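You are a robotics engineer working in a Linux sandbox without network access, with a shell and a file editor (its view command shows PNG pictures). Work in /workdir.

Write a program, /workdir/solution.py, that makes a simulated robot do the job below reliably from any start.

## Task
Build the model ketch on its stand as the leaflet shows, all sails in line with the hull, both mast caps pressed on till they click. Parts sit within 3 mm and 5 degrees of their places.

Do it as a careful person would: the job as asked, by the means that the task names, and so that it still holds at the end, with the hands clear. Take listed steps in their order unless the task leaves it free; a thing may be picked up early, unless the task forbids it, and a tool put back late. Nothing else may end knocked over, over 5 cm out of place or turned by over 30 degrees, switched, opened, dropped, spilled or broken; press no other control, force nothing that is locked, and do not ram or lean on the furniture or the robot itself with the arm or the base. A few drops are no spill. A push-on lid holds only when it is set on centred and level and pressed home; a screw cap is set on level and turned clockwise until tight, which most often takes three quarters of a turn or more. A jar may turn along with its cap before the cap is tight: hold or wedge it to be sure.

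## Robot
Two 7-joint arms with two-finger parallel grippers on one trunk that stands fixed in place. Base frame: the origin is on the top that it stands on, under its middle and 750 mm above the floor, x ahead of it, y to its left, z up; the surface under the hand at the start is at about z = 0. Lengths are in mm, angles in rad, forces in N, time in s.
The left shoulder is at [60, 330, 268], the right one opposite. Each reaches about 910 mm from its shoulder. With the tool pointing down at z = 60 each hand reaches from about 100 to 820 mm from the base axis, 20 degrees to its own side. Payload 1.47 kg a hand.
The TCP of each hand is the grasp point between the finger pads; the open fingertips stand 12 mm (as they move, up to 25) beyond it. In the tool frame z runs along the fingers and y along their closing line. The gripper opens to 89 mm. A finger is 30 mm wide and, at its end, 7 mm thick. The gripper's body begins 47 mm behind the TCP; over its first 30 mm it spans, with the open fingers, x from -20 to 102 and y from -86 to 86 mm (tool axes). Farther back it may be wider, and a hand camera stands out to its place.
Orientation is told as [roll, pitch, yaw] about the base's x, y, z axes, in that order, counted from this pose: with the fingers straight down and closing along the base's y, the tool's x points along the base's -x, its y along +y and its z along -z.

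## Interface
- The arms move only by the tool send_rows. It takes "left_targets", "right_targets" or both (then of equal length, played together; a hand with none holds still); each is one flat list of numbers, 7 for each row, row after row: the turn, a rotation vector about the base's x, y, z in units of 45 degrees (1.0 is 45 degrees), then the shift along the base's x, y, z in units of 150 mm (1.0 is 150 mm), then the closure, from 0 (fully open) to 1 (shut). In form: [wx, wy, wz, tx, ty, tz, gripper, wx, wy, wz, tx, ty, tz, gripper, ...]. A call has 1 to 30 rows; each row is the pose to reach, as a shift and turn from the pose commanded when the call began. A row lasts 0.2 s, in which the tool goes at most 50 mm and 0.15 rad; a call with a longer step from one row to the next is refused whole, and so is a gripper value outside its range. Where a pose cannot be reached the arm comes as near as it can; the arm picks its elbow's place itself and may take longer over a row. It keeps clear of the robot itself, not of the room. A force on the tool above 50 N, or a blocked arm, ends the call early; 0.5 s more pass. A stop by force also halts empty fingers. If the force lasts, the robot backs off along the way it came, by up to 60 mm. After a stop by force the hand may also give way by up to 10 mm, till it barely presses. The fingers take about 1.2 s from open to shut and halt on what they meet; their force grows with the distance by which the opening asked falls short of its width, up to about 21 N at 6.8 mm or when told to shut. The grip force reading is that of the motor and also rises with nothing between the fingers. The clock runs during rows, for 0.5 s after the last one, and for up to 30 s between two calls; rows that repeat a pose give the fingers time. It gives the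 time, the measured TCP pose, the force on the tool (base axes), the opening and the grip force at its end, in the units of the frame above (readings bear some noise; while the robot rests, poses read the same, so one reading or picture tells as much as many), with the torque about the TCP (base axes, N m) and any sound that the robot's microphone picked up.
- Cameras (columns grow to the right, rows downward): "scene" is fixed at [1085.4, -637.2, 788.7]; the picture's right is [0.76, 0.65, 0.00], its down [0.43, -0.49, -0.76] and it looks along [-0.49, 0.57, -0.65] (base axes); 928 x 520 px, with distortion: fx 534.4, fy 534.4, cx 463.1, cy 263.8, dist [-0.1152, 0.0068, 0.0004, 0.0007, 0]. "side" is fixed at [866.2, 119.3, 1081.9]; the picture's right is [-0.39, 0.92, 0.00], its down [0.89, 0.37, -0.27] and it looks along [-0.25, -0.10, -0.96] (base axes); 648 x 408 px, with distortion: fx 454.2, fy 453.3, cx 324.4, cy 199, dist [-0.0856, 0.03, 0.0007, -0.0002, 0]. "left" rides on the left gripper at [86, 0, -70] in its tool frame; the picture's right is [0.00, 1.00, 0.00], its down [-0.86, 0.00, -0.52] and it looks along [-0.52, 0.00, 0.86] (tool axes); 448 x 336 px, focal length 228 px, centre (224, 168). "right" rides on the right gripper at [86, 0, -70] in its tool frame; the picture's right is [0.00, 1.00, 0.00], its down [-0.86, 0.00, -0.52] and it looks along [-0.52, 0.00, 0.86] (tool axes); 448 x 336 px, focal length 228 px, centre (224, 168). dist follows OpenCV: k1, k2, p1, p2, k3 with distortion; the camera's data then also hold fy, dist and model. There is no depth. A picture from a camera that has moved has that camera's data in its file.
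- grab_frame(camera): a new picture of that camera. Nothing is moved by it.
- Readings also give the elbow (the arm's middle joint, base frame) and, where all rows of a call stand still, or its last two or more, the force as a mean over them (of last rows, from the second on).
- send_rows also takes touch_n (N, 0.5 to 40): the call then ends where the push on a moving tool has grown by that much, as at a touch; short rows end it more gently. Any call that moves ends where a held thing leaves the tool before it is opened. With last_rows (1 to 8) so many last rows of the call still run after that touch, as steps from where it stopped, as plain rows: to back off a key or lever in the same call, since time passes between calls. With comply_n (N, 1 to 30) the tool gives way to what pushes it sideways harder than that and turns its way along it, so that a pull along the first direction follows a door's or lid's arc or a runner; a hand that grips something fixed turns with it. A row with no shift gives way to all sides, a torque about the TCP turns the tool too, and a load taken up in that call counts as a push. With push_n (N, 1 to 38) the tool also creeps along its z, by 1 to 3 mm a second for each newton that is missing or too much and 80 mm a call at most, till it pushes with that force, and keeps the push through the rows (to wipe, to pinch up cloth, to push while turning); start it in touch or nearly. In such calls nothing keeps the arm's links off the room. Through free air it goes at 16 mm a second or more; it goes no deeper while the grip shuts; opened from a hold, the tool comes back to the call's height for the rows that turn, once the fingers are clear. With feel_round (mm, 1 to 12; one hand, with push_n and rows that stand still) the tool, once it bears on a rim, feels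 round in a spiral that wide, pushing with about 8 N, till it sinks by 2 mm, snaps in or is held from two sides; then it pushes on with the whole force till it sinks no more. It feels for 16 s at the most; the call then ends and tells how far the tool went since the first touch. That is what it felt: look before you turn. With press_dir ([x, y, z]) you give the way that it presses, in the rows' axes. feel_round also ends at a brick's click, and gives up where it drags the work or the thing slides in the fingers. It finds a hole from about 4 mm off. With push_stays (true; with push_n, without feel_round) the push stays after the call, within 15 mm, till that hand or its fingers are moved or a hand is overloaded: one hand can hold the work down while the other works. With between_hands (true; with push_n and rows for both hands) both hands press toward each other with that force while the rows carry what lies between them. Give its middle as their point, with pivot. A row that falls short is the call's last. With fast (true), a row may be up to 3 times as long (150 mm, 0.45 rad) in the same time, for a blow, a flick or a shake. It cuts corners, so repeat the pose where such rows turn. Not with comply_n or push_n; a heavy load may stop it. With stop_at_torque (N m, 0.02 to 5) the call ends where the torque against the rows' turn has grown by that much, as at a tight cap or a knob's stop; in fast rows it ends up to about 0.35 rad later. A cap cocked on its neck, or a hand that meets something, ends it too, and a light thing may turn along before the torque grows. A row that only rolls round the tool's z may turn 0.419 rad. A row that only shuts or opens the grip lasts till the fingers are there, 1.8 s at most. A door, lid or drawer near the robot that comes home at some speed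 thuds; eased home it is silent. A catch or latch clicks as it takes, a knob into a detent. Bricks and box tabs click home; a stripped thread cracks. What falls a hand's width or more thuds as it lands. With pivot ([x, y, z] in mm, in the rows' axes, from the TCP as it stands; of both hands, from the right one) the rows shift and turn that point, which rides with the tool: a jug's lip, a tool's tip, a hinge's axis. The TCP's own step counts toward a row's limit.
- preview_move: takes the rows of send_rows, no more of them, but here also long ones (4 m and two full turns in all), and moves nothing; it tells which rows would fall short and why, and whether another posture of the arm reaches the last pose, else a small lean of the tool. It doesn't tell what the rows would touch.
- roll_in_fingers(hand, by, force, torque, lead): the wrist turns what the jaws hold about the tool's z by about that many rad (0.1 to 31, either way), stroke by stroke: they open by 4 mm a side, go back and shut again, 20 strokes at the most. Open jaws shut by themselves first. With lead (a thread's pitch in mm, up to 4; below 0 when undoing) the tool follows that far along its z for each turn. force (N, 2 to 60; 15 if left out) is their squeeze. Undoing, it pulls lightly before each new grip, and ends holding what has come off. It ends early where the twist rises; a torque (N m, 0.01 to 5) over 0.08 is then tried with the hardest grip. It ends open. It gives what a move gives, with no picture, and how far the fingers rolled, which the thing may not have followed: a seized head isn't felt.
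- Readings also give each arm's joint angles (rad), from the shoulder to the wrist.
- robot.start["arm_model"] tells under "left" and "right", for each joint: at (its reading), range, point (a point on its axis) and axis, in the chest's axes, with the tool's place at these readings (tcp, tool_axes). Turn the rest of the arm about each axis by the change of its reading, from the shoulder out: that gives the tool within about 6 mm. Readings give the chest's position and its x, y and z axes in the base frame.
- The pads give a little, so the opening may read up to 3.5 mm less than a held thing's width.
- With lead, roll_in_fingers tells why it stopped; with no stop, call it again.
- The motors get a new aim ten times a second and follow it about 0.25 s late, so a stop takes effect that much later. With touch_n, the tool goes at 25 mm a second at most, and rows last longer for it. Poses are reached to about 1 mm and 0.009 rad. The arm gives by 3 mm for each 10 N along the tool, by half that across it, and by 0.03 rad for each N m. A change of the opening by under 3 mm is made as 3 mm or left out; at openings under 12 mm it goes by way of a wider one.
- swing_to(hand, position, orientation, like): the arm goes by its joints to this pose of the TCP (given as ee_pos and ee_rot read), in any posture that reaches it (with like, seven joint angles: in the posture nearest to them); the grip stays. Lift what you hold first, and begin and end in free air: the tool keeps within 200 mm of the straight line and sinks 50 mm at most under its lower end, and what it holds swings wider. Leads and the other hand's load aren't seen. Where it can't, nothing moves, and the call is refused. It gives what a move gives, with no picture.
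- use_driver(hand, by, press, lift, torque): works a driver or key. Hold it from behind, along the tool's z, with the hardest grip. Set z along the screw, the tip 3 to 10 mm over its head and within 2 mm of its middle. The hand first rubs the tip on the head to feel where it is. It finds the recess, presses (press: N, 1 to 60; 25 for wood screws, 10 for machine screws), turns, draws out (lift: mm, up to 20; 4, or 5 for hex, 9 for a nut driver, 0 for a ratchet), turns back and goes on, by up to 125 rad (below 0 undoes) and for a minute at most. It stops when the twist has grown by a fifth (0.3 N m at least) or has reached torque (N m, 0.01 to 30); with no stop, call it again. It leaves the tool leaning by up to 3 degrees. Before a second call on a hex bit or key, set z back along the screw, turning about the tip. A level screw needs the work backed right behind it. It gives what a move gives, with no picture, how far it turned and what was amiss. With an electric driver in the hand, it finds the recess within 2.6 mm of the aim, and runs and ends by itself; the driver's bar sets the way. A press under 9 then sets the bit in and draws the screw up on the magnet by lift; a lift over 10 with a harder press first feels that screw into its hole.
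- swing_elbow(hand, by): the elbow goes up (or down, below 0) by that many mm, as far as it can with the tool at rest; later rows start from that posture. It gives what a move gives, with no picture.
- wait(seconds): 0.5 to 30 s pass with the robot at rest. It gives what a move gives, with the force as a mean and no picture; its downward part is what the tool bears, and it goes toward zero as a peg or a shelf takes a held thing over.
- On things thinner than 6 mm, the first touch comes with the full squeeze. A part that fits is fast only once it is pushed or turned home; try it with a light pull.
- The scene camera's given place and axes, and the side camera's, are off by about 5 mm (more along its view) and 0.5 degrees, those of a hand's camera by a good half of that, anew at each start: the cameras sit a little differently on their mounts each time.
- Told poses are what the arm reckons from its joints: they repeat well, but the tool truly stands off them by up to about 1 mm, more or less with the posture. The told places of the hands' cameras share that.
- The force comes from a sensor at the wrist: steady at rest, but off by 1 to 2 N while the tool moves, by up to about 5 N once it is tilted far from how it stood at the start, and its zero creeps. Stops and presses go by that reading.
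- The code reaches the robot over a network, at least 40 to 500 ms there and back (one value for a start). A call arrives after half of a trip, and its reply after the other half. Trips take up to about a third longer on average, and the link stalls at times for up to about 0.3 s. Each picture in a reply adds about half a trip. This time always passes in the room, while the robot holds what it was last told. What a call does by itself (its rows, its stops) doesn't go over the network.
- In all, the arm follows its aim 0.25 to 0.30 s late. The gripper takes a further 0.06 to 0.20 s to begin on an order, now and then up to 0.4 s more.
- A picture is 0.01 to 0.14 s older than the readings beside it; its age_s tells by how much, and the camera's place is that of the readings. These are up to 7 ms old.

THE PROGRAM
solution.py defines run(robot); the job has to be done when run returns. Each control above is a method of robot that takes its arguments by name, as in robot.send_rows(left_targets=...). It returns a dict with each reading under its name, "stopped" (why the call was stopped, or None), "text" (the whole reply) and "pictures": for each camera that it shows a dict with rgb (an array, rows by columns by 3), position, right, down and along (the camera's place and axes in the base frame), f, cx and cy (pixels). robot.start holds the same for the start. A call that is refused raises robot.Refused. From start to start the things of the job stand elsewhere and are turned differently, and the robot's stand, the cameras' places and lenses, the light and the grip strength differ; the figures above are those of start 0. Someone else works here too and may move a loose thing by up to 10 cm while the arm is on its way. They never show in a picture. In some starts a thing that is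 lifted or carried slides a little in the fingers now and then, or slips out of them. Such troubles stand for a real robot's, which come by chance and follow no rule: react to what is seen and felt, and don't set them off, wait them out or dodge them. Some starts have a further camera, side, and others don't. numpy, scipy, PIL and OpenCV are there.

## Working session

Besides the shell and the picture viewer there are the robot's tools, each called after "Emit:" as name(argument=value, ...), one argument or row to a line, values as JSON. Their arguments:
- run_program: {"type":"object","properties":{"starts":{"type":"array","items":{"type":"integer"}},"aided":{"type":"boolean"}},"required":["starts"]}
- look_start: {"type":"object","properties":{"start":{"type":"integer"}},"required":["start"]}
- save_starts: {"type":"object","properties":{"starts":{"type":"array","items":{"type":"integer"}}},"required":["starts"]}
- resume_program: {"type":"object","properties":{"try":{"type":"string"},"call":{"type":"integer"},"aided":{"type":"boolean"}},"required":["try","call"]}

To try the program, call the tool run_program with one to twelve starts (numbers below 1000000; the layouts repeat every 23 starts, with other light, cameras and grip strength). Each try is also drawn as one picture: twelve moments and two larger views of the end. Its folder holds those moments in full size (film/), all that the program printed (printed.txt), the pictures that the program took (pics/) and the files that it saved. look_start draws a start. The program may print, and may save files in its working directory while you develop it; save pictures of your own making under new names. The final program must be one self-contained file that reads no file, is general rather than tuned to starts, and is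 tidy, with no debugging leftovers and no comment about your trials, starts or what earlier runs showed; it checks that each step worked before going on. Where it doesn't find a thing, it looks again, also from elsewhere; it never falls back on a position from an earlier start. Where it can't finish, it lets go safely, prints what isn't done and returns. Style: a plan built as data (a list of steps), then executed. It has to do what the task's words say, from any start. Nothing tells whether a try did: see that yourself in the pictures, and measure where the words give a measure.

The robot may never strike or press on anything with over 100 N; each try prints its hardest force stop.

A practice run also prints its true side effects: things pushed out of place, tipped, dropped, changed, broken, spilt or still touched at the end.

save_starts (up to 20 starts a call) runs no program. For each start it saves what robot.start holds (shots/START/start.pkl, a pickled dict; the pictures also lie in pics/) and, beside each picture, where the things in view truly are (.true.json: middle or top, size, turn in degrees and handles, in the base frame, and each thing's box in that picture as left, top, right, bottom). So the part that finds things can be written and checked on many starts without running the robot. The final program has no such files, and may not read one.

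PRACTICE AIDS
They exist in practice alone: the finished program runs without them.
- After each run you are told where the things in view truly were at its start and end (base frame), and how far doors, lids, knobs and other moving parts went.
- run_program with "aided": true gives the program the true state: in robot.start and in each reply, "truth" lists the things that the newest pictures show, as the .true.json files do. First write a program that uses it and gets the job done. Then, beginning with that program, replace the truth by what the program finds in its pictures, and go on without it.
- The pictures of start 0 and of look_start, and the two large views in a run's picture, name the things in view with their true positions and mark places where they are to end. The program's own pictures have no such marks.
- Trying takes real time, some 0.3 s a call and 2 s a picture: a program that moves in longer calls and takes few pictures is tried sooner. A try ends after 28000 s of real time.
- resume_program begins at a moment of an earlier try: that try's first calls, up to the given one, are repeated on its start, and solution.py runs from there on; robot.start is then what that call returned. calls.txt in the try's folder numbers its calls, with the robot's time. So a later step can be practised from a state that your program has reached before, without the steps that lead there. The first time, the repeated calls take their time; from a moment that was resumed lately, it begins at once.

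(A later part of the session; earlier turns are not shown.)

```bash
cd /workdir; cat dev/p6_plan.py dev/p7_find.py
```

```text
# ---------------------------------------------------------------- planning

def ground(tray, points):
    """The height of the board or the table under points."""
    on_board = (np.abs(apply(inv(tray), points) - BOARD.middle)[..., :2] < BOARD.size[:2] / 2).all(-1)
    return tray[2, 3] - BOARD_HEIGHT * ~on_board


@cache
def hand_corners(opening):
    return np.concatenate([PALM.corners] + [apply(pose, FINGER_BULK.corners) for pose in finger_poses(opening)])


class Room:
    """What stands in the way: the skins of bodies, the board, the table and the wall beside it."""

    def __init__(self, tray, bodies):
        self.tray = tray
        rim = apply(tray, np.concatenate([np.linspace(a, b, 280) for a, b in zip(BOARD.corners[4:], BOARD.corners[[5, 6, 7, 4]])]))
        points = np.concatenate([rim] + [apply(body.pose, body.shape.skin[0]) for body in bodies])
        self.points = points[np.argsort(points[:, 2])]
        self.tall = self.points[self.points[:, 2] > 60][::6]

    def near(self, corners):
        low, high = corners.min(0) - FAR, corners.max(0) + FAR
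        points = self.points[np.searchsorted(self.points[:, 2], low[2]):]
        points = points[(points[:, 0] > low[0]) & (points[:, 0] < high[0])]
        return points[(points[:, 1] > low[1]) & (points[:, 1] < high[1]) & (points[:, 2] < high[2])]

    def bounds(self, corners):
        return min((corners[:, 2] - ground(self.tray, corners)).min(), WALL - (corners[:, 1] - self.tray[1, 3]).max())

    def clearance(self, pose, shape):
        corners = apply(pose, shape.corners)
        return min(self.bounds(corners), shape.distance(apply(inv(pose), self.near(corners))))

    def hand_clearance(self, tool, opening):
        corners = apply(tool, hand_corners(opening))
        return min(self.bounds(corners), hand_distance(apply(inv(tool), self.near(corners)), opening))

    def arm_clearance(self, shoulder, tools):
        posture = Posture(shoulder, tools)
        least = FAR
        joints = (np.broadcast_to(shoulder, posture.hub.shape), posture.elbow, posture.wrist, posture.hub)
        for starts, ends, radius in zip(joints, joints[1:], (60, 52, 42)):
            for a, b in zip(starts, ends):
                least = min(least, self.line_clearance(a, b, radius))
        return least

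    def line_clearance(self, a, b, radius):
        """How near tall things come to a rod between two points."""
        points = self.tall[np.searchsorted(self.tall[:, 2], min(a[2], b[2]) - radius - FAR):] - a
        along = (points @ (b - a) / ((b - a) @ (b - a))).clip(0, 1)
        return np.linalg.norm(points - along[:, None] * (b - a), axis=1).min(initial=FAR + radius) - radius


def hand_distance(points, opening):
    """How near points, given in the tool's frame, come to the hand. The palm is given a wider berth."""
    folded = points[np.abs(points[:, 0]) < 18 + FAR]
    folded[:, 1] = np.abs(folded[:, 1])
    least = FINGER_BULK.distance(folded - (0, opening / 2, finger_tip(opening)))
    return least if least < 0 else min(least, PALM.distance(points) - 2)


def leg(shoulder, start, end, wind):
    """Poses on a straight line, with the last joint turning evenly so that it never passes its stop."""
    winds = Posture(shoulder, np.array([start, end])).wind
    winds[0] += 360 * np.round((wind - winds[0]) / 360)
    lean = align(start[:3, 2], end[:3, 2])
    count = int(max(gap(start, end)[0] / 18, abs(winds[1] - winds[0]) / 3.5, gap(start, end)[1] / 3.5)) + 1
    shares = np.arange(1, count + 1) / count
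    poses = np.array([turn(rotvec(lean) * s) @ start for s in shares])
    poses[:, :3, 3] = start[:3, 3] + (end[:3, 3] - start[:3, 3]) * shares[:, None]
    rolls = winds[0] + (winds[1] - winds[0]) * shares - Posture(shoulder, poses).wind
    return [pose @ turn(EZ, roll) for pose, roll in zip(poses, rolls)], winds[1]


def route(arm, goal, room, opening):
    """A free way for the hand and what it holds, as a list of legs; None if there is none."""
    def clearance(pose):
        load = room.clearance(pose @ arm.held.pose, arm.held.shape) if arm.held else FAR
        return min(load, room.hand_clearance(pose, opening))

    def raised(pose, height):
        pose = shift(z=max(0, height - pose[2, 3])) @ pose
        inward = unit((arm.shoulder - pose[:3, 3]) * (1, 1, 0))
        for _ in range(15):
            if Posture(arm.shoulder, pose).span < 632:
                break
            pose = shift(*10 * inward) @ pose
        return pose

    def detours():
        yield []
        for height in range(int(min(arm.pose[2, 3], goal[2, 3])) + 40, 520, 40):
            yield [raised(arm.pose, height), raised(goal, height)]
        dice = np.random.default_rng(0)
        for _ in range(150):
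            height, aside = dice.uniform(200, 480), dice.normal(0, 60, (2, 3)) * (1, 1, 0)
            yield [raised(shift(*move) @ pose, height) for move, pose in zip(aside, (arm.pose, goal))]

    ends = [(pose, clearance(pose)) for pose in (arm.pose, goal)]
    links = min(5, room.arm_clearance(arm.shoulder, np.array([arm.pose, goal]))) - 1
    for vias in detours():
        legs, last, wind = [], arm.pose, arm.wind
        for stop in [*vias, goal]:
            if max(gap(last, stop)) > 0.01 or stop is goal:
                poses, wind = leg(arm.shoulder, last, stop, wind)
                legs.append(poses)
                last = stop
        poses = np.concatenate(legs)
        if not Posture(arm.shoulder, poses[2:]).possible(8).all() or room.arm_clearance(arm.shoulder, poses[::2]) < links:
            continue
        if all(clearance(pose) >= min(15, *(c - 1 + 0.2 * max(0, gap(pose, end)[0] - 50) for end, c in ends)) for pose in poses):
            return legs
    return None


def stack(function, values):
    return np.array([function(value) for value in values])


@cache
def likes_of(kind):
    """The turns that leave a part the same."""
    return stack(lambda k: turn(EZ, 360 * k / kind.symmetry), range(kind.symmetry))


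def mismatch(kind, a, b):
    """The degrees by which two poses of a part differ, apart from turns that leave it the same."""
    return angle(a[:3, 2], b[:3, 2]) if kind.symmetry == ROUND else min(gap(a, b @ like)[1] for like in likes_of(kind))


@cache
def grasps_of(kind):
    """Every way to hold a part: the tool's pose in the part's frame, the pinch and a cost."""
    found = []
    for pinch in kind.pinches:
        frame = shift(*pinch.point) @ align(EY, pinch.across) @ TOOL_DOWN
        for flip, lean, skew in itertools.product((0, 180), np.arange(-150, 151, 7.5), kind.skews):
            turned = frame @ turn(EZ, flip) @ turn(EY, lean) @ turn(EX, skew)
            for bite, offset in itertools.product((16, 12, 9, 7, 5.5, 4, 3, 2.3), (0, -5, 5, -10, 10, -12.5, 12.5)):
                depth = bite + pinch.width / 2 * abs(np.sin(np.radians(skew)))
                cost = pinch.cost + abs(skew) / 3 + (offset / 8) ** 2 + (max(0, 13 - bite) / 5) ** 2 + 3 * (abs(offset) > 10) + 3 * (bite < 3)
                found.append((turned @ shift(offset, 0, depth - finger_tip(pinch.width)), pinch, cost))
    poses, pinches, costs = zip(*found)
    return np.array(poses), pinches, np.array(costs)


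@cache
def fits_hand(kind, g):
    """Whether only the pads touch a part in one of its grasps."""
    grasps, pinches, _ = grasps_of(kind)
    askew = np.linalg.norm(np.cross(grasps[g][:3, 1], pinches[g].across))
    return hand_distance(apply(inv(grasps[g]), kind.shape.skin[0]), pinches[g].width + 6 + 20 * askew) >= 1


class Station:
    """One end of a transfer: what it costs an arm to hold a part at a pose, with each grasp and each like turn.

    travel: the shift that takes the part out of that place. spares: how much wider than the part the jaws may open, and the cost.
    """

    def __init__(self, arm, room, kind, pose, travel, spares, shunned=()):
        self.arm, self.room, self.kind, self.pose, self.travel, self.spares = arm, room, kind, pose, travel, spares
        self.grasps, pinches, _ = grasps_of(kind)
        self.widths = widths = np.array([pinch.width for pinch in pinches])
        self.turns = likes_of(kind)
        self.costs = np.full((len(widths), len(self.turns)), np.inf)
        self.openings = {}
        tips = np.stack([np.c_[np.full(len(widths), x), y * widths / 2, finger_tip(widths)] for x in (-15.5, 15.5) for y in (-1, 1)], 1)
        for k, like in enumerate(self.turns):
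            tools = pose @ like @ self.grasps
            tilt = np.degrees(np.arccos(-tools[:, 2, 2].clip(-1, 1)))
            good = np.flatnonzero(tilt < 70)
            corners = tips[good] @ tools[good, :3, :3].transpose(0, 2, 1) + tools[good, None, :3, 3]
            height = (corners[..., 2] - ground(room.tray, corners)).min(1)
            good = good[height >= 0.5]
            drawn = tools[good]
            drawn[:, :3, 3] += travel
            strain = np.maximum(Posture(arm.shoulder, tools[good]).strain, Posture(arm.shoulder, drawn).strain)
            self.costs[good, k] = strain + (tilt[good] / 35) ** 2
            for other in shunned:
                self.costs[:, k] += 4 * ((tools[:, :3, :3] * other[:3, :3]).sum((1, 2)) > 2.85)

    def examine(self, g, k):
        """Adds to a cost what it lacks for want of room. Tells whether that was still to do."""
        if (g, k) in self.openings:
            return False
        tool, width = self.pose @ self.turns[k] @ self.grasps[g], self.widths[g]
        backs = [tool @ shift(z=-back) for back in (0, 15, 35, BACK_OFF)]
        draws = [shift(*self.travel * s) @ tool for s in np.linspace(0, 1, int(np.linalg.norm(self.travel) / 20) + 2)[1:]]
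        draws.append(shift(z=10) @ draws[-1])
        extra, self.openings[g, k] = np.inf, None
        for spare, cost in self.spares:
            opening, least = min(FULL_OPENING, max(14, width + spare)), FAR
            for pose, jaws in [(tool, width), *[(p, opening) for p in backs], *[(p, width) for p in draws]]:
                least = min(least, self.room.hand_clearance(pose, jaws))
                if least < 0.5:
                    break
            if least >= 0.5 and cost + (max(0, 4 - least) / 2.2) ** 2 < extra:
                extra, self.openings[g, k] = cost + (max(0, 4 - least) / 2.2) ** 2, opening
        if extra < np.inf:
            poses = np.array(backs + draws)
            links = self.room.arm_clearance(self.arm.shoulder, poses)
            extra += ((FAR - links) / 15) ** 2 if links > 0 and Posture(self.arm.shoulder, poses).possible().all() else np.inf
            camera = draws[-1] @ self.arm.mount.pose
            extra += 2 * (self.room.line_clearance(camera[:3, 3], apply(camera, 70 * EZ), 12) < 0)
        self.costs[g, k] += extra
        return True


WALL = 740.0
TAKING, LEAVING = ((18, 0), (9, 1)), ((9, 0),)


@dataclass
class Transfer:
    """How one arm takes a part from where it is to where it is to go."""
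    arm: Arm
    pinch: Pinch
    grasp: np.ndarray  # the tool in the part's frame
    first: np.ndarray  # the like pose of the part that is taken as its own, from its present one
    last: np.ndarray  # the like pose that it is brought to, from the goal
    opening: float
    cost: float


def drawing(kind, pose, distance):
    """The shift that takes a part at a pose out of its seat."""
    return -pose[:3, :3] @ kind.way * distance


def plan_transfer(takes, leaves, limit):
    """The cheapest way to bring a part from one place to another, given as a station for each arm; None if all cost too much."""
    best = None
    for take, leave in zip(takes, leaves):
        grasps, pinches, costs = grasps_of(take.kind)
        totals = costs + take.costs.min(1) + leave.costs.min(1)
        while totals.min() < limit:
            g = totals.argmin()
            i, j = take.costs[g].argmin(), leave.costs[g].argmin()
            if not fits_hand(take.kind, g):
                totals[g] = np.inf
            elif take.examine(g, i) or leave.examine(g, j):
                totals[g] = costs[g] + take.costs[g].min() + leave.costs[g].min()
            else:
                limit = totals[g]
                best = Transfer(take.arm, pinches[g], grasps[g], take.turns[i], leave.turns[j], take.openings[g, i], limit)
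    return best


def viewpoints(arm, target, distance, earlier):
    """Tool poses that aim the camera at a point, with their costs; directions taken earlier are shunned."""
    choices = list(itertools.product(range(0, 360, 30), (-15, 0, 15, 30, 45), (1, 1.3, 1.7, 2.2)))
    poses = stack(lambda c: turn(EZ, c[0]) @ turn(EY, c[1]) @ TOOL_DOWN, choices)
    cameras, scales = poses @ arm.mount.pose, np.array(choices)[:, 2]
    poses[:, :3, 3] = target - cameras[:, :3, 2] * distance * scales[:, None] - cameras[:, :3, 3]
    posture = Posture(arm.shoulder, poses)
    costs = posture.strain + 4 * (scales - 1) + np.abs(posture.wind - arm.wind) / 150 + 3 * (1 + cameras[:, 2, 2])
    costs += np.linalg.norm(poses[:, :3, 3] - arm.pose[:3, 3], axis=1) / 300
    for eye in earlier:
        costs += 6 * (1 - np.degrees(np.arccos((cameras[:, :3, 2] @ unit(target - eye)).clip(-1, 1))) / 45).clip(0)
    return poses, costs


# ---------------------------------------------------------------- finding things

def find_tray(view):
    tray = Body(None, TRAY)
    seeds = [shift(x, y, BOARD_HEIGHT) @ turn(EZ, a)
             for x in range(400, 701, 100) for y in range(-250, 251, 100) for a in range(70, 111, 2)]
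    best = [pose for _, pose in sweep(tray, [view], (), seeds, (50, 50, 0), 1.7)[:4]]
    score = seek(tray, [view], (), best, (8, 8, 0), (5, 5, 0.5, 0.2, 0.2, 1), 4)
    note(f"tray {score:.2f} {tray.pose[:3, 3].round(1)}")
    return tray.pose


def find_leaflet(views, tray):
    leaflet = Body(None, LEAFLET)
    seeds = [tray @ shift(x, y, -BOARD_HEIGHT) @ turn(EZ, a)
             for x in (-100, 0, 100) for y in (150, 250) for a in range(-114, -65, 2)]
    best = [pose for _, pose in sweep(leaflet, views, (), seeds, (50, 50, 0), 1.4)[:4]]
    score = seek(leaflet, views, (), best, (8, 8, 0), (5, 5, 0.5, 0.2, 0.2, 1), 4)
    note(f"leaflet {score:.2f} {leaflet.pose[:3, 3].round(1)}")
    return leaflet.pose


@cache
def rests_of(kind, tumbled):
    """The directions in a part's frame that may point down when it lies on a flat top. Untumbled, only round ones lie on their sides."""
    if kind.rests:
        return kind.rests
    corners = kind.shape.corners - kind.shape.centroid
    faces = ConvexHull(corners).equations
    likes = likes_of(kind)[:, :3, :3]
    rocked = unit(circle(0, 0, 7, 1, 12))
    found = []
    for *down, depth in faces[np.argsort(-faces[:, 3])]:
        steady = (apply(align(EZ, down), rocked) @ corners.T).max(1).min() > -depth
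        if steady and all((likes @ down @ other).max() < 0.9 for other in found):
            found.append(np.array(down))
    return [rest for rest in found if tumbled or rest[2] < -0.99 or kind.symmetry == ROUND and rest[2] < 0.9]


def levelled(kind, pose):
    """The pose nearest to a given one in which a part can lie on a flat top."""
    downs = [(pose @ like)[:3, :3] @ rest for rest in rests_of(kind, True) for like in likes_of(kind)]
    return about(apply(pose, kind.shape.middle), align(min(downs, key=lambda down: down[2]), -EZ)) @ pose


def lowered(shape, pose, level):
    return shift(z=level - apply(pose, shape.corners)[:, 2].min()) @ pose


def leaning(tray, shape, pose):
    """The poses in which a thing that lies level near the board's edge might lean on that edge instead."""
    middle = apply(pose, shape.middle)
    local = apply(inv(tray), middle) - BOARD.middle
    beyond = np.abs(local[:2]) - BOARD.size[:2] / 2
    out = tray[:3, beyond.argmax()] * np.sign(local[beyond.argmax()])
    if not -8 < beyond.max() < ((middle - apply(pose, shape.corners)) @ out).max() + 6:
        return []
    return [lowered(shape, about(middle, turn(np.cross(EZ, out), a)) @ pose, tray[2, 3] - BOARD_HEIGHT) for a in range(0, 50, 7)]


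def recognise(part, views, blockers, tray, poses, reach):
    """Fits a loose part where it lies best, about one of the level poses. Gives its agreement."""
    flat = [lowered(part.shape, pose, ground(tray, apply(pose, part.shape.middle))) for pose in poses]
    tilted = [other for pose in poses for other in leaning(tray, part.shape, pose)]
    found = [(seek(part, views, blockers, flat, (reach, reach, 0), (3, 3, 0.5, 0.7, 0.7, 4)), part.pose)]
    if tilted:
        found.append((seek(part, views, blockers, tilted, (reach, reach, 0), (3, 3, 1, 4, 4, 4)) - 0.03, part.pose))
    score, part.pose = max(found, key=first)
    return score


def spun(part, pose, degrees):
    return [about(apply(pose, part.shape.middle), turn(EZ, a)) @ pose for a in degrees]


def strangeness(kind, tints):
    """How much tints speak against a part, on the scale of agreements."""
    spread = np.array([0.25, 0.05, 0.09]) + np.abs(kind.tint) * (0, 0.15, 0.1)
    return 0.03 * (((tints - kind.tint) / spread) ** 2).sum(-1).clip(max=20)


def tint_of(body, views, blockers):
    seen = [view.tints()[view.cover([body]) > view.cover([*blockers, *fingers_of(view)])] for view in views]
    return np.concatenate([*seen, np.zeros((1, 3))]).mean(0)


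class Chart:
    """The table as views show it from above, less what known bodies cover."""

    def __init__(self, views, known, centre, reach, pitch):
        self.spots = apply(centre, grid((*reach, 0), pitch)).reshape(2 * int(reach[1] / pitch) + 1, -1, 3)
        self.axes, self.pitch = centre[:3, :2], pitch
        self.layers = [(view, view.tints(), 1 - cv2.dilate(view.cover([*known, *fingers_of(view)]), np.ones((5, 5)))) for view in views]
        self.levels = {}

    def level(self, z):
        """The grain and the tints at a height."""
        if z not in self.levels:
            spots, total, weight = self.spots * (1, 1, 0) + EZ * z, 0, 0.02
            for view, tints, free in self.layers:
                pixels, rays = view.project(spots), view.pose[:3, 3] - spots
                steepness = unit(rays)[..., 2] ** 8 * (300 / rays[..., 2]) ** 2
                share = np.float32(view.sample(pixels, free) * view.inside(pixels) * steepness)[..., None]
                grain = cv2.GaussianBlur(grain_of(view.sample(pixels)), (0, 0), 0.8)
                total, weight = total + np.dstack([grain, view.sample(pixels, tints)]) * share, weight + share
            self.levels[z] = cv2.split(total / weight)
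        return self.levels[z]

    def match(self, kind, pose):
        """How well the chart shows a part that lies like this, for each spot under its middle."""
        shape, half = kind.shape, int(kind.shape.radius / self.pitch) + 2
        middle = apply(pose, shape.middle)

        def pixels(points):
            return (apply(pose, points) - middle) @ self.axes / self.pitch + half

        index = shape.outline(apply(inv(pose), middle + 400 * EZ))
        tangents = shape.tangents[index] @ pose[:3, :3].T @ self.axes
        lengths = np.linalg.norm(tangents, axis=1) * shape.lengths[index]
        if lengths.sum() < 20:
            return np.full(self.spots.shape[:2], -np.inf)
        edges = np.zeros((2 * half + 1, 2 * half + 1, 2), np.float32)
        np.add.at(edges, tuple(pixels(shape.points[index]).round().astype(int).T[::-1]),
                  -grain_across(unit(tangents)) * lengths[:, None] / (lengths.sum() + 20))
        face = paint(np.zeros(edges.shape[:2], np.float32), [pixels(solid.corners) for solid in shape.solids])
        layers = self.level(4 * round(np.average(apply(pose, shape.points[index])[:, 2], weights=lengths) / 4))
        found = [cv2.filter2D(layer, -1, kernel, borderType=cv2.BORDER_CONSTANT)
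                 for layer, kernel in zip(layers, [*cv2.split(edges), *[face / face.sum()] * 3])]
        return found[0] + found[1] - 0.5 * strangeness(kind, np.dstack(found[2:]))

    def guesses(self, kind, rests, count):
        """The likeliest poses of a part that lies on the board or the table."""
        shape = kind.shape
        poses = [lowered(shape, pose, level) for level in (0, BOARD_HEIGHT)
                 for pose in postures(kind, np.zeros(3), rests, min(20, 130 * self.pitch / shape.radius))]
        best, which = np.full(self.spots.shape[:2], -np.inf), np.zeros(self.spots.shape[:2], int)
        for k, pose in enumerate(poses):
            scores = self.match(kind, pose)
            which[scores > best] = k
            best = np.maximum(best, scores)
        peaks = np.argwhere(best == cv2.dilate(best, np.ones((11, 11))))
        peaks = peaks[np.argsort(-best[tuple(peaks.T)])[:count]]
        return [(best[v, u], shift(*(self.spots[v, u] - apply(poses[which[v, u]], shape.middle))[:2]) @ poses[which[v, u]]) for v, u in peaks]


def likeness(part, views, blockers):
    """How much the views speak for a part's being where it is believed to be."""
    return agreement([(view, part) for view in views], blockers)[0] - strangeness(part.kind, tint_of(part, views, blockers))


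def postures(kind, middle, rests, step):
    """The ways in which a part may lie with its middle at a point."""
    return [shift(*middle) @ turn(EZ, a) @ align(rest, -EZ) @ shift(*-kind.shape.middle) for rest in rests
            for a in np.arange(0, 360 / kind.symmetry if abs(rest[2]) > 0.99 else 360, step)]


def candidates(kind, tumbled, views, known, tray, centre, reach):
    """The places round a centre where a part of a kind may lie, with their likenesses, the best first."""
    part, rests, large, found = Part(None, kind.shape, kind=kind), rests_of(kind, tumbled), kind.shape.radius > LARGE, []
    for _, guess in Chart(views, known, centre, reach, 3.5 if large else 2).guesses(kind, rests, 4 if large else 6):
        middle = apply(guess, kind.shape.middle)
        showing = sorted((view for view in views if view.shows(middle[None])[0]), key=lambda view: view.remoteness(middle))[:4]
        if showing:
            poses = spun(part, guess, (-2, 0, 2, 178, 180, 182)) if large else postures(kind, middle, rests, 20)
            recognise(part, showing, known, tray, poses, 14 if large else 9)
            found.append((likeness(part, showing, known), part.pose))
    return sorted(found, key=first, reverse=True)


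def lead_of_best(part, believed, views, blockers, tray):
    """Fits a loose part near a pose. Tells by how much that fit is better than one the other way round."""
    kind = part.kind
    if kind.shape.radius > LARGE:
        poses = spun(part, levelled(kind, believed), range(-6, 7, 2))
    else:
        poses = postures(kind, apply(believed, kind.shape.middle), rests_of(kind, part.tumbled), 12)
    best = recognise(part, views, blockers, tray, poses, 7), part.pose
    axes = (EZ, *part.pose[:3, :2].T) if part.tumbled and not kind.rests else (EZ,)
    turned = [levelled(kind, about(apply(best[1], kind.shape.middle), turn(axis, 180)) @ best[1]) for axis in axes]
    turned = [pose for pose in turned if mismatch(kind, pose, best[1]) > 90]
    rival = (recognise(part, views, blockers, tray, turned, 5), part.pose) if turned else (0, None)
    part.pose = max(best, rival, key=first)[1]
    note(f"    lead {best[0]:.2f} {rival[0]:.2f}")
    return abs(best[0] - rival[0])


def free_places(part, tray, bodies, shoulders):
    """Poses in which a part could be set down on the board, roomy and easy to reach; upright ones first."""
    kind, shape = part.kind, part.shape
    things = cKDTree(Room(tray, bodies).points[:, :2])
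    spots = apply(tray, grid((390, 140, 0), 26) + BOARD.middle * (1, 1, 0))
    distances = np.linalg.norm((spots[:, None] - shoulders)[..., :2], axis=2)
    reach = (np.abs(distances.min(1) - 430) / 80) ** 2 + np.linalg.norm(spots - middle_of(part), axis=1) / 250
    ranked = []
    for pose in postures(kind, np.zeros(3), rests_of(kind, part.tumbled), 30):
        pose = lowered(shape, turn(EZ, heading(tray)) @ pose, 0)
        outline = apply(pose, shape.skin[0][::len(shape.skin[0]) // 60 + 1])
        gaps = things.query((spots[:, None] + outline)[..., :2])[0].min(1)
        costs = np.where(gaps > 12, reach + ((50 - gaps).clip(0) / 15) ** 2, np.inf)
        for _ in range(5):
            k = costs.argmin()
            ranked.append((costs[k] + angle(pose[:3, 2], EZ) / 8, shift(*spots[k]) @ pose))
            costs[np.linalg.norm(spots - spots[k], axis=1) < 120] = np.inf
    return [pose for cost, pose in sorted(ranked, key=first)[:45] if cost < np.inf]
```

```bash
cd /workdir; cat dev/p8_job.py dev/d1.py
```

```text
# ---------------------------------------------------------------- the plan

@dataclass
class Step:
    """What is to be done with a part; for a fit, also what it goes onto and where on that."""
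    action: str
    part: str
    parent: str = None
    seat: tuple = None


PLAN = [
    Step("fit", "red hull", "stand", (0, 0, 29.5)),
    Step("fit", "blue hull", "red hull", (0, 0, 46.8)),
    Step("fit", "rudder", "blue hull", (-143, 0, -2)),
    Step("fit", "bowsprit", "blue hull", (120, 0, 4.2)),
    Step("fit", "cask", "blue hull", (-29, 0, 0)),
    Step("fit", "hatch", "blue hull", (76, 0, 0)),
    Step("fit", "dinghy", "blue hull", (13, 0, 0)),
    Step("fit", "cabin", "blue hull", (-62, 0, 0)),
    Step("fit", "lifebuoy", "cabin", (0, 0, 19.4)),
    Step("fit", "short mast", "blue hull", (-95, 0, 0)),
    Step("fit", "long mast", "blue hull", (50, 0, 0)),
    Step("fit", "small sail", "short mast", (0, 0, 24)),
    Step("fit", "large sail", "long mast", (0, 0, 24)),
    Step("fit", "topsail", "long mast", (0, 0, 118)),
    Step("fit", "foresail", "blue hull", (103, 0, 0)),
    Step("fit", "mizzen cap", "short mast", (0, 0, 108)),
    Step("press", "mizzen cap"),
    Step("fit", "main cap", "long mast", (0, 0, 184)),
    Step("press", "main cap"),
    *[Step("check", name) for name in ("rudder", "bowsprit", "cask", "hatch", "dinghy", "cabin", "lifebuoy", "foresail")],
    Step("trim", "large sail"),
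    Step("trim", "topsail"),
    Step("trim", "small sail"),
]
TRIES = 7


# ---------------------------------------------------------------- the workplace: what is where, moving and looking

HOME_HEIGHT = 340.0
SURVEY = ((-330, 40), (-350, -150), (-120, -170), (-100, 20), (130, 20), (130, -170), (370, -150), (350, 40))
SEEN = 0.25  # the likeness from which a part counts as seen


@dataclass(eq=False)
class Part(Body):
    kind: Kind = None
    parent: Body = None
    seat: np.ndarray = None
    support: str = "ground"  # or "holder" or "seat"; None while it is not known where it fell
    tumbled: bool = False  # whether it may lie any way up
    handy: bool = False  # whether it lies so that one move will take it to its seat
    built: bool = False
    misses: list = field(default_factory=list)  # tool poses with which it could not be taken


def swivelled(pose, degrees):
    return [pose @ turn(EZ, a) for a in degrees]


def middle_of(body):
    return apply(body.pose, body.shape.middle)


class Workplace:
    def __init__(self, robot):
        self.robot = robot
        self.arms = [Arm(robot, side) for side in ("left", "right")]
        self.greys = {arm.side: np.array([4.8, 0.05, 0.12]) for arm in self.arms}
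        self.stand, self.board, self.holders, self.leaflet = (
            Body(None, shape, name) for shape, name in
            ((STAND, "stand"), (BOARD, "board"), (HOLDERS, "holders"), (LEAFLET, "leaflet")))
        self.parts = {}
        for step in PLAN:
            if step.action == "fit":
                kind = KINDS[step.part]
                self.parts[step.part] = Part(None, kind.shape, step.part, kind=kind, seat=shift(*step.seat),
                                             parent=self.parts.get(step.parent, self.stand))

    def bodies(self, *but):
        """All that stands in a known place."""
        known = [self.stand, self.holders, self.leaflet, *self.parts.values()]
        return [b for b in known if b.pose is not None and b.carrier is None and b not in but]

    def room(self, arm, bodies=None):
        parked = [Body(self.home(other), PALM) for other in self.arms if other is not arm]
        return Room(self.board.pose, (self.bodies() if bodies is None else bodies) + parked)

    def goal(self, part):
        """Where a part belongs. On a mast it follows the mast's lean, but stays in line with the hull."""
        parent = part.parent
        if parent is not self.stand and not parent.built:
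            return self.goal(parent) @ part.seat
        pose = parent.pose
        if parent is not self.stand and parent.kind.symmetry == ROUND:
            keel = parent.parent.pose
            pose = shift(*pose[:3, 3] - keel[:3, 3]) @ about(keel[:3, 3], align(keel[:3, 2], pose[:3, 2])) @ keel
        return pose @ part.seat

    def level(self, body):
        """The height at which the stand, or a part on it, belongs."""
        return BOARD_HEIGHT if body is self.stand else self.level(body.parent) + body.seat[2, 3]

    def riders(self, body):
        built = [part for part in self.parts.values() if part.built and part.parent is body]
        return built + [rider for part in built for rider in self.riders(part)]

    @staticmethod
    def home(arm):
        side = np.sign(arm.shoulder[1])
        return shift(390, 420 * side, HOME_HEIGHT) @ turn(EZ, 90 * side) @ TOOL_DOWN

    def away(self, arm):
        """The other arms that are not at home."""
        return [other for other in self.arms if other is not arm and gap(other.pose, self.home(other))[0] > 20]

    def move(self, arm, goal, opening=None):
        """Brings a hand to a pose by a free way, once the other one is out of the way."""
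        for other in self.away(arm):
            self.travel(other, self.home(other))
        self.travel(arm, goal, opening)

    def travel(self, arm, goal, opening=None):
        wide = arm.opening if opening is None else max(opening, arm.opening)
        legs = route(arm, goal, self.room(arm), wide)
        if legs is None:
            raise Setback("no free way")
        for k, poses in enumerate(legs):
            if opening is not None and k == len(legs) // 2:
                arm.closure = closure_for(opening)
            stopped = arm.travel(poses[1:-1:2] + poses[-1:])
            if stopped:
                raise Setback(f"stopped on the way: {stopped}")
        if gap(arm.pose, goal)[0] > 3 and (arm.follow([goal]) or gap(arm.pose, goal)[0] > 3):
            raise Setback("the arm falls short")
        if opening is not None and abs(arm.opening - opening) > 2:
            arm.grip(opening)

    def look(self, arm):
        view = arm.look()
        view.balance(self.board.pose, self.bodies(), self.greys[arm.side])
        self.greys[arm.side] = view.grey
        return view

    def look_at(self, body, distance, earlier=(), arms=None, opening=80):
        """Takes a picture of a body from a free place with a clear view, away from the earlier views."""
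        target, blockers, found = middle_of(body), self.bodies(body), []
        sample = apply(body.pose, body.shape.skin[0][::max(1, len(body.shape.skin[0]) // 40)])
        for arm in arms or self.arms:
            poses, costs = viewpoints(arm, target, distance, [view.pose[:3, 3] for view in earlier])
            costs += len(self.away(arm)) + np.linalg.norm(target - arm.shoulder) / 100
            room, best = self.room(arm), np.inf
            for k in np.argsort(costs):
                if costs[k] >= best:
                    break
                if room.hand_clearance(poses[k], FULL_OPENING) >= 12 and room.arm_clearance(arm.shoulder, poses[k:k + 1]) > 10:
                    cost = costs[k] + 8 * obscured((poses[k] @ arm.mount.pose)[:3, 3], sample, blockers).mean()
                    found.append((cost, arm, poses[k]))
                    best = min(best, cost)
        if not found:
            raise Setback(f"no view of the {body.name}")
        _, arm, pose = min(found, key=first)
        self.move(arm, pose, opening)
        return self.look(arm)

    def inspect(self, body, count=2, views=(), arms=None):
        """Close views of a body: the given ones and new ones, up to a count."""
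        views = list(views)
        while len(views) < count:
            views.append(self.look_at(body, 135 + 0.8 * body.shape.radius, views, arms))
        return views

    def survey(self, centre, reach, distance, views=()):
        """Views that together show the table round a centre: the given ones, and new ones for what they lack."""
        views, spots = list(views), apply(centre, grid((*reach, 0), 30))
        spots = spots[~obscured(centre[:3, 3] + 5000 * EZ, spots, self.bodies())]
        for k in itertools.count():
            if not len(spots):
                return views
            if k == len(views):
                crowd = (np.linalg.norm(spots[:, None] - spots, axis=2) < 0.45 * distance).sum(1)
                spot = spots[crowd.argmax()]
                spots = spots[np.linalg.norm(spots - spot, axis=1) > 50]
                views.append(self.look_at(Body(shift(*spot), CAP, "table"), distance))
            spots = spots[~views[k].shows(spots, 1.6 * distance, self.bodies())]

    # ---- getting ready

    def get_ready(self):
        """Finds the tray and the leaflet, calibrates the hands' cameras and finds the loose parts."""
        for arm in self.arms:
            arm.follow([shift(z=max(0, HOME_HEIGHT - arm.pose[2, 3])) @ arm.pose])
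            arm.travel(leg(arm.shoulder, arm.pose, self.home(arm), arm.wind)[0][::-2][::-1])
        picture = self.robot.grab_frame(camera="scene")["pictures"]["scene"]
        overview = View(picture, Body(camera_pose(picture)))
        self.set_tray(find_tray(overview))
        self.leaflet.pose = find_leaflet([overview], self.board.pose)
        views = [self.look_at(Body(self.board.pose @ shift(*spot), CAP, "tray"), 330, opening=opening)
                 for spot, opening in zip(SURVEY, itertools.cycle((30, 55, FULL_OPENING, 70)))]
        for arm in self.arms:
            self.fit_fingers(arm, [arm.first_view, *views])
        tray = Body(self.board.pose, TRAY)
        track(tray, views, (), (5, 5, 1, 0.1, 0.1, 1), (25, 25, 0), [(0, 0, a) for a in (-1, 0, 1)])
        self.set_tray(tray.pose)
        views += self.calibrate(views)
        fit([(overview, tray)], {overview.mount: (8, 8, 8, 0.7, 0.7, 0.7)}, (), (10, 8, 6, 4, 3, 2))
        self.leaflet.pose = find_leaflet([overview], self.board.pose)
        self.find_parts(views)

    def set_tray(self, pose):
        """Takes the tray to lie flat on the table at a pose, with the parts that come in holders in them."""
        pose = shift(*pose[:2, 3], BOARD_HEIGHT) @ turn(EZ, heading(pose))
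        self.stand.pose = self.board.pose = self.holders.pose = pose
        for part in self.parts.values():
            if part.kind.holder is not None:
                part.pose, part.support = pose @ part.kind.holder, "holder"

    @staticmethod
    def fit_fingers(arm, views):
        """Corrects the camera's place on the hand by where it sees the fingers."""
        terms = [(view, finger) for view in views if view.side == arm.side for finger in fingers_of(view)]
        for reach, step, blur in ((8, 1.0, 1.5), (1.6, 0.4, 0)):
            shifts = grid([reach] * 3, step)
            arm.mount.pose = shift(*-shifts[agreement(terms, (), shifts, blur).argmax()]) @ arm.mount.pose
        fit(terms, {arm.mount: (2, 2, 2, 0.3, 0.3, 0.3)}, reaches=(3, 2, 2))

    def calibrate(self, earlier):
        """Fits each camera's mount from views all round the stand, and brings both arms to agree on where that is."""
        stands, taken = [], []
        for arm in self.arms:
            taken += self.inspect(self.stand, 4, arms=[arm])
            views = [view for view in [arm.first_view, *earlier, *taken] if view.side == arm.side]
            stand = Body(self.stand.pose, STAND)
            terms = [(view, body) for view in views for body in [stand, *fingers_of(view)]]
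            fit(terms, {stand: (2, 2, 1, 0.1, 0.1, 0.5), arm.mount: (1, 1, 1, 0.35, 0.35, 0.35)}, self.bodies(self.stand), (5, 4, 3, 2, 2))
            stands.append(stand.pose)
        self.set_tray(between(*stands, 0.5))
        for arm, stand in zip(self.arms, stands):
            arm.offset = (self.stand.pose - stand)[:3, 3]
            arm.pose = arm.aim = shift(*arm.offset) @ arm.pose
            note(f"offset {arm.offset.round(1)}")
        return taken

    # ---- finding parts

    def find_parts(self, views):
        """Finds the loose parts: the hulls first, then the small ones, each where it is likeliest."""
        centre, reach = self.board.pose @ shift(0, -80), (480, 170)
        views = self.survey(centre, reach, 330, views)
        for large in (True, False):
            missing = [part for part in self.parts.values() if part.pose is None and (part.shape.radius > LARGE) == large]
            offers = [(score, kind, pose) for kind in dict.fromkeys(part.kind for part in missing)
                      for score, pose in candidates(kind, False, views, self.bodies(), self.board.pose, centre, np.add(reach, 50))]
            for score, kind, pose in sorted(offers, key=first, reverse=True):
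                part = next((part for part in missing if part.kind is kind and part.pose is None), None)
                clear = all(other.shape.distance(apply(inv(other.pose) @ pose, kind.shape.skin[0])) > -3 for other in self.bodies())
                if part and clear and score > SEEN:
                    part.pose = pose
                    note(f"found {part.name} {score:.2f}", part)
        for part in self.parts.values():
            if part.pose is None:
                self.search(part)

    def locate(self, part):
        """Looks closely at a part and fits it; searches for it if it is not where it was."""
        if part.pose is None or part.support is None or self.examine(part) < SEEN:
            self.search(part)

    def search(self, part):
        """Looks for a part: in its holder or its seat if it was last near these, round that place, and then everywhere."""
        tray, kind, part.handy = self.board.pose, part.kind, False
        rounds = [(tray @ shift(0, -40), (540, 210), distance) for distance in (330, 220)]
        if part.pose is not None:
            last, part.tumbled = middle_of(part), part.tumbled or part.support != "ground"
            rounds.insert(0, (shift(*last[:2], BOARD_HEIGHT), (150, 150), 300))
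            places = {"seat": self.goal(part), "holder": None if kind.holder is None else tray @ kind.holder}
            places.pop(part.support, None)
            for part.support, part.pose in places.items():
                if part.pose is not None and np.linalg.norm((middle_of(part) - last)[:2]) < 40 and self.examine(part) > SEEN + 0.1:
                    return
        part.support = "ground"
        for centre, reach, distance in rounds:
            part.pose = None
            views = self.survey(centre, reach, distance)
            offers = candidates(kind, part.tumbled, views, self.bodies(), tray, centre, np.add(reach, 30))
            note(f"  search {part.name} {len(views)} views {[round(float(score), 2) for score, _ in offers]}")
            for score, part.pose in offers[:3]:
                if score > 0.1 and self.examine(part) > SEEN + 0.05:
                    return
            part.pose, part.tumbled = None, True
        raise Setback(f"the {part.name} is nowhere to be seen")

    def examine(self, part, views=()):
        """Fits a part in close views, near where it is believed to be. Gives its likeness."""
        views = self.inspect(part, 2, views)
        if part.support == "holder":
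            track(part, views, self.bodies(part), RESTING, (6, 6, 0), [(0, 0, a) for a in range(-32, 33, 4)])
        elif part.support == "seat":
            self.fit_seat(part, views)
            self.fit_seated(part, views)
        else:
            believed = part.pose
            while lead_of_best(part, believed, views, self.bodies(part), self.board.pose) < 0.05 and len(views) < 5:
                views = self.inspect(part, len(views) + 1, views)
        score = likeness(part, views, self.bodies(part))
        note(f"  examined {part.name} {part.support} {len(views)} views {score:.2f} ({agreement([(v, part) for v in views], self.bodies(part))[0]:.2f})", part)
        return score

    def fit_seat(self, part, views):
        """Fits what a part goes onto; all that is built on that goes along."""
        parent, before = part.parent, part.parent.pose
        blockers = [*self.bodies(parent), part]
        if parent.pivot:
            turns = [(a, b, 0) for a in (-2, -1, 0, 1, 2) for b in (-2, -1, 0, 1, 2)]
            score = track(parent, views, blockers, (0.7, 0.7, 0.7, 1, 1, 0), (0, 0, 0), turns)
        else:
            parent.pose = shift(*before[:2, 3], self.level(parent)) @ turn(EZ, heading(before))
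            score = track(parent, views, blockers, (1, 1, 0.3, 0.4, 0.1, 0.3), (6, 6, 0), [(0, 0, a) for a in (-1, 0, 1)])
        note(f"    seat {score:.2f} moved {(apply(parent.pose, part.seat[:3, 3]) - apply(before, part.seat[:3, 3])).round(1)} {np.degrees(rotvec(parent.pose @ inv(before))).round(1)}")
        if score < 0.2:
            parent.pose = before
        for rider in self.riders(parent):
            rider.pose = parent.pose @ inv(before) @ rider.pose

    def fit_seated(self, part, views):
        """Fits a part that was let go in its seat, from where it belongs and from where it was let go."""
        goal = self.goal(part)
        like = min(goal @ likes_of(part.kind), key=lambda pose: gap(pose, part.pose)[1])
        turns = [(0, 0, a) for a in range(-30, 31, 2)] if part.kind.swivels else [(0, 0, 0), *np.r_[np.eye(3), -np.eye(3)] * 3]
        found = []
        for part.pose, doubt in ((like, 0), (part.pose, 0.02)):
            found.append((track(part, views, self.bodies(part), (1, 1, 1, 1.5, 1.5, 2), (4, 4, 4), turns) - doubt, part.pose))
        part.pose = max(found, key=first)[1]


# ======== development harness
import pickle, time, os, traceback
DEV=dict(truth={},meta=[],t0=time.time(),job=None,calls=0,log=[],now=0)
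TN={"red hull":"red lower hull","blue hull":"blue upper hull","cask":"water cask","hatch":"fore hatch","cabin":"deck cabin","main cap":"mast cap","mizzen cap":"mast cap"}
def note(text,part=None):
    extra=''
    if part is not None and part.pose is not None and part.carrier is None:
        extra=' at %s hd %.1f tilt %.1f'%(middle_of(part).round(1),heading(part.pose),angle(part.pose[:3,2],EZ))
        t=DEV['truth'].get(TN.get(part.name,part.name))
        if t: extra+=' TRUE %s %s %s'%(t['centre'],t['yaw'],t['tilt'])
    line='[%d t%d c%d v%d] '%(time.time()-DEV['t0'],DEV['now'],DEV['calls'],len(DEV['meta']))+text+extra
    open('log.txt','a').write(line+'\n')
    if text.startswith('SETBACK') and LOUD: print(line[:110])
class Spy:
    def __init__(s,robot): s.r=robot;s.start=robot.start;s.Refused=robot.Refused;s.see(robot.start)
    def see(s,r):
        DEV['now']=r.get('time',DEV['now'])
        for t in r.get('truth',[]) or []:
            if 'centre' in t: DEV['truth'][t['name']]=t
    def __getattr__(s,n):
        f=getattr(s.r,n)
        def call(**k):
            r=f(**k);DEV['calls']+=1;s.see(r)
            DEV['log'].append((n,{a:b for a,b in k.items() if 'targets' not in a},{a:b for a,b in r.items() if a not in ('pictures','truth','text')}))
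            if r.get('heard'): note('   HEARD %s'%r['heard'])
            if r.get('stopped') and 'touch_n' not in k: note('   STOPPED %s'%r['stopped'][:90])
            return r
        return call
def state(job):
    return dict(arms=[(a.mount.pose.copy(),DEV['told'][a.side],a.shoulder,a.closure,a.offset) for a in job.arms],
        bodies={b.name:(None if b.pose is None else b.pose.copy(),b.carrier,getattr(b,'built',False),getattr(b,'support',None),getattr(b,'handy',None),getattr(b,'tumbled',None)) for b in [job.stand,job.board,job.holders,job.leaflet,*job.parts.values()]})
def look(self):
    self.settle()
    picture=self.robot.grab_frame(camera=self.side)["pictures"][self.side]
    DEV['meta'].append(dict(side=self.side,tool=self.pose,open=self.opening,cam={k:(cv2.imencode('.png',v)[1] if k=='rgb' else v) for k,v in picture.items()},state=state(DEV['job']),truth=dict(DEV['truth'])))
    return self.view(picture)
Arm.look=look
_init=Workplace.__init__
def init(self,robot):
    _init(self,robot);DEV['job']=self;DEV['told']={a.side:a.mount.pose.copy() for a in self.arms}
Workplace.__init__=init
LOUD=True;STOP=None;EXTRA=None
_carry=Job.carry_out
def carry(self,action,*parts):
    if STOP and (action,*[p.name for p in parts])==STOP:
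        if EXTRA: EXTRA(self)
        return Setback('dev stop')
    return _carry(self,action,*parts)
Job.carry_out=carry
_run=run
def run(robot):
    try: _run(Spy(robot))
    except Exception: print(traceback.format_exc()[-500:]);note(traceback.format_exc())
    note('END')
    pickle.dump(DEV['meta'],open('meta.pkl','wb'));pickle.dump(DEV['log'],open('calls.pkl','wb'))
```

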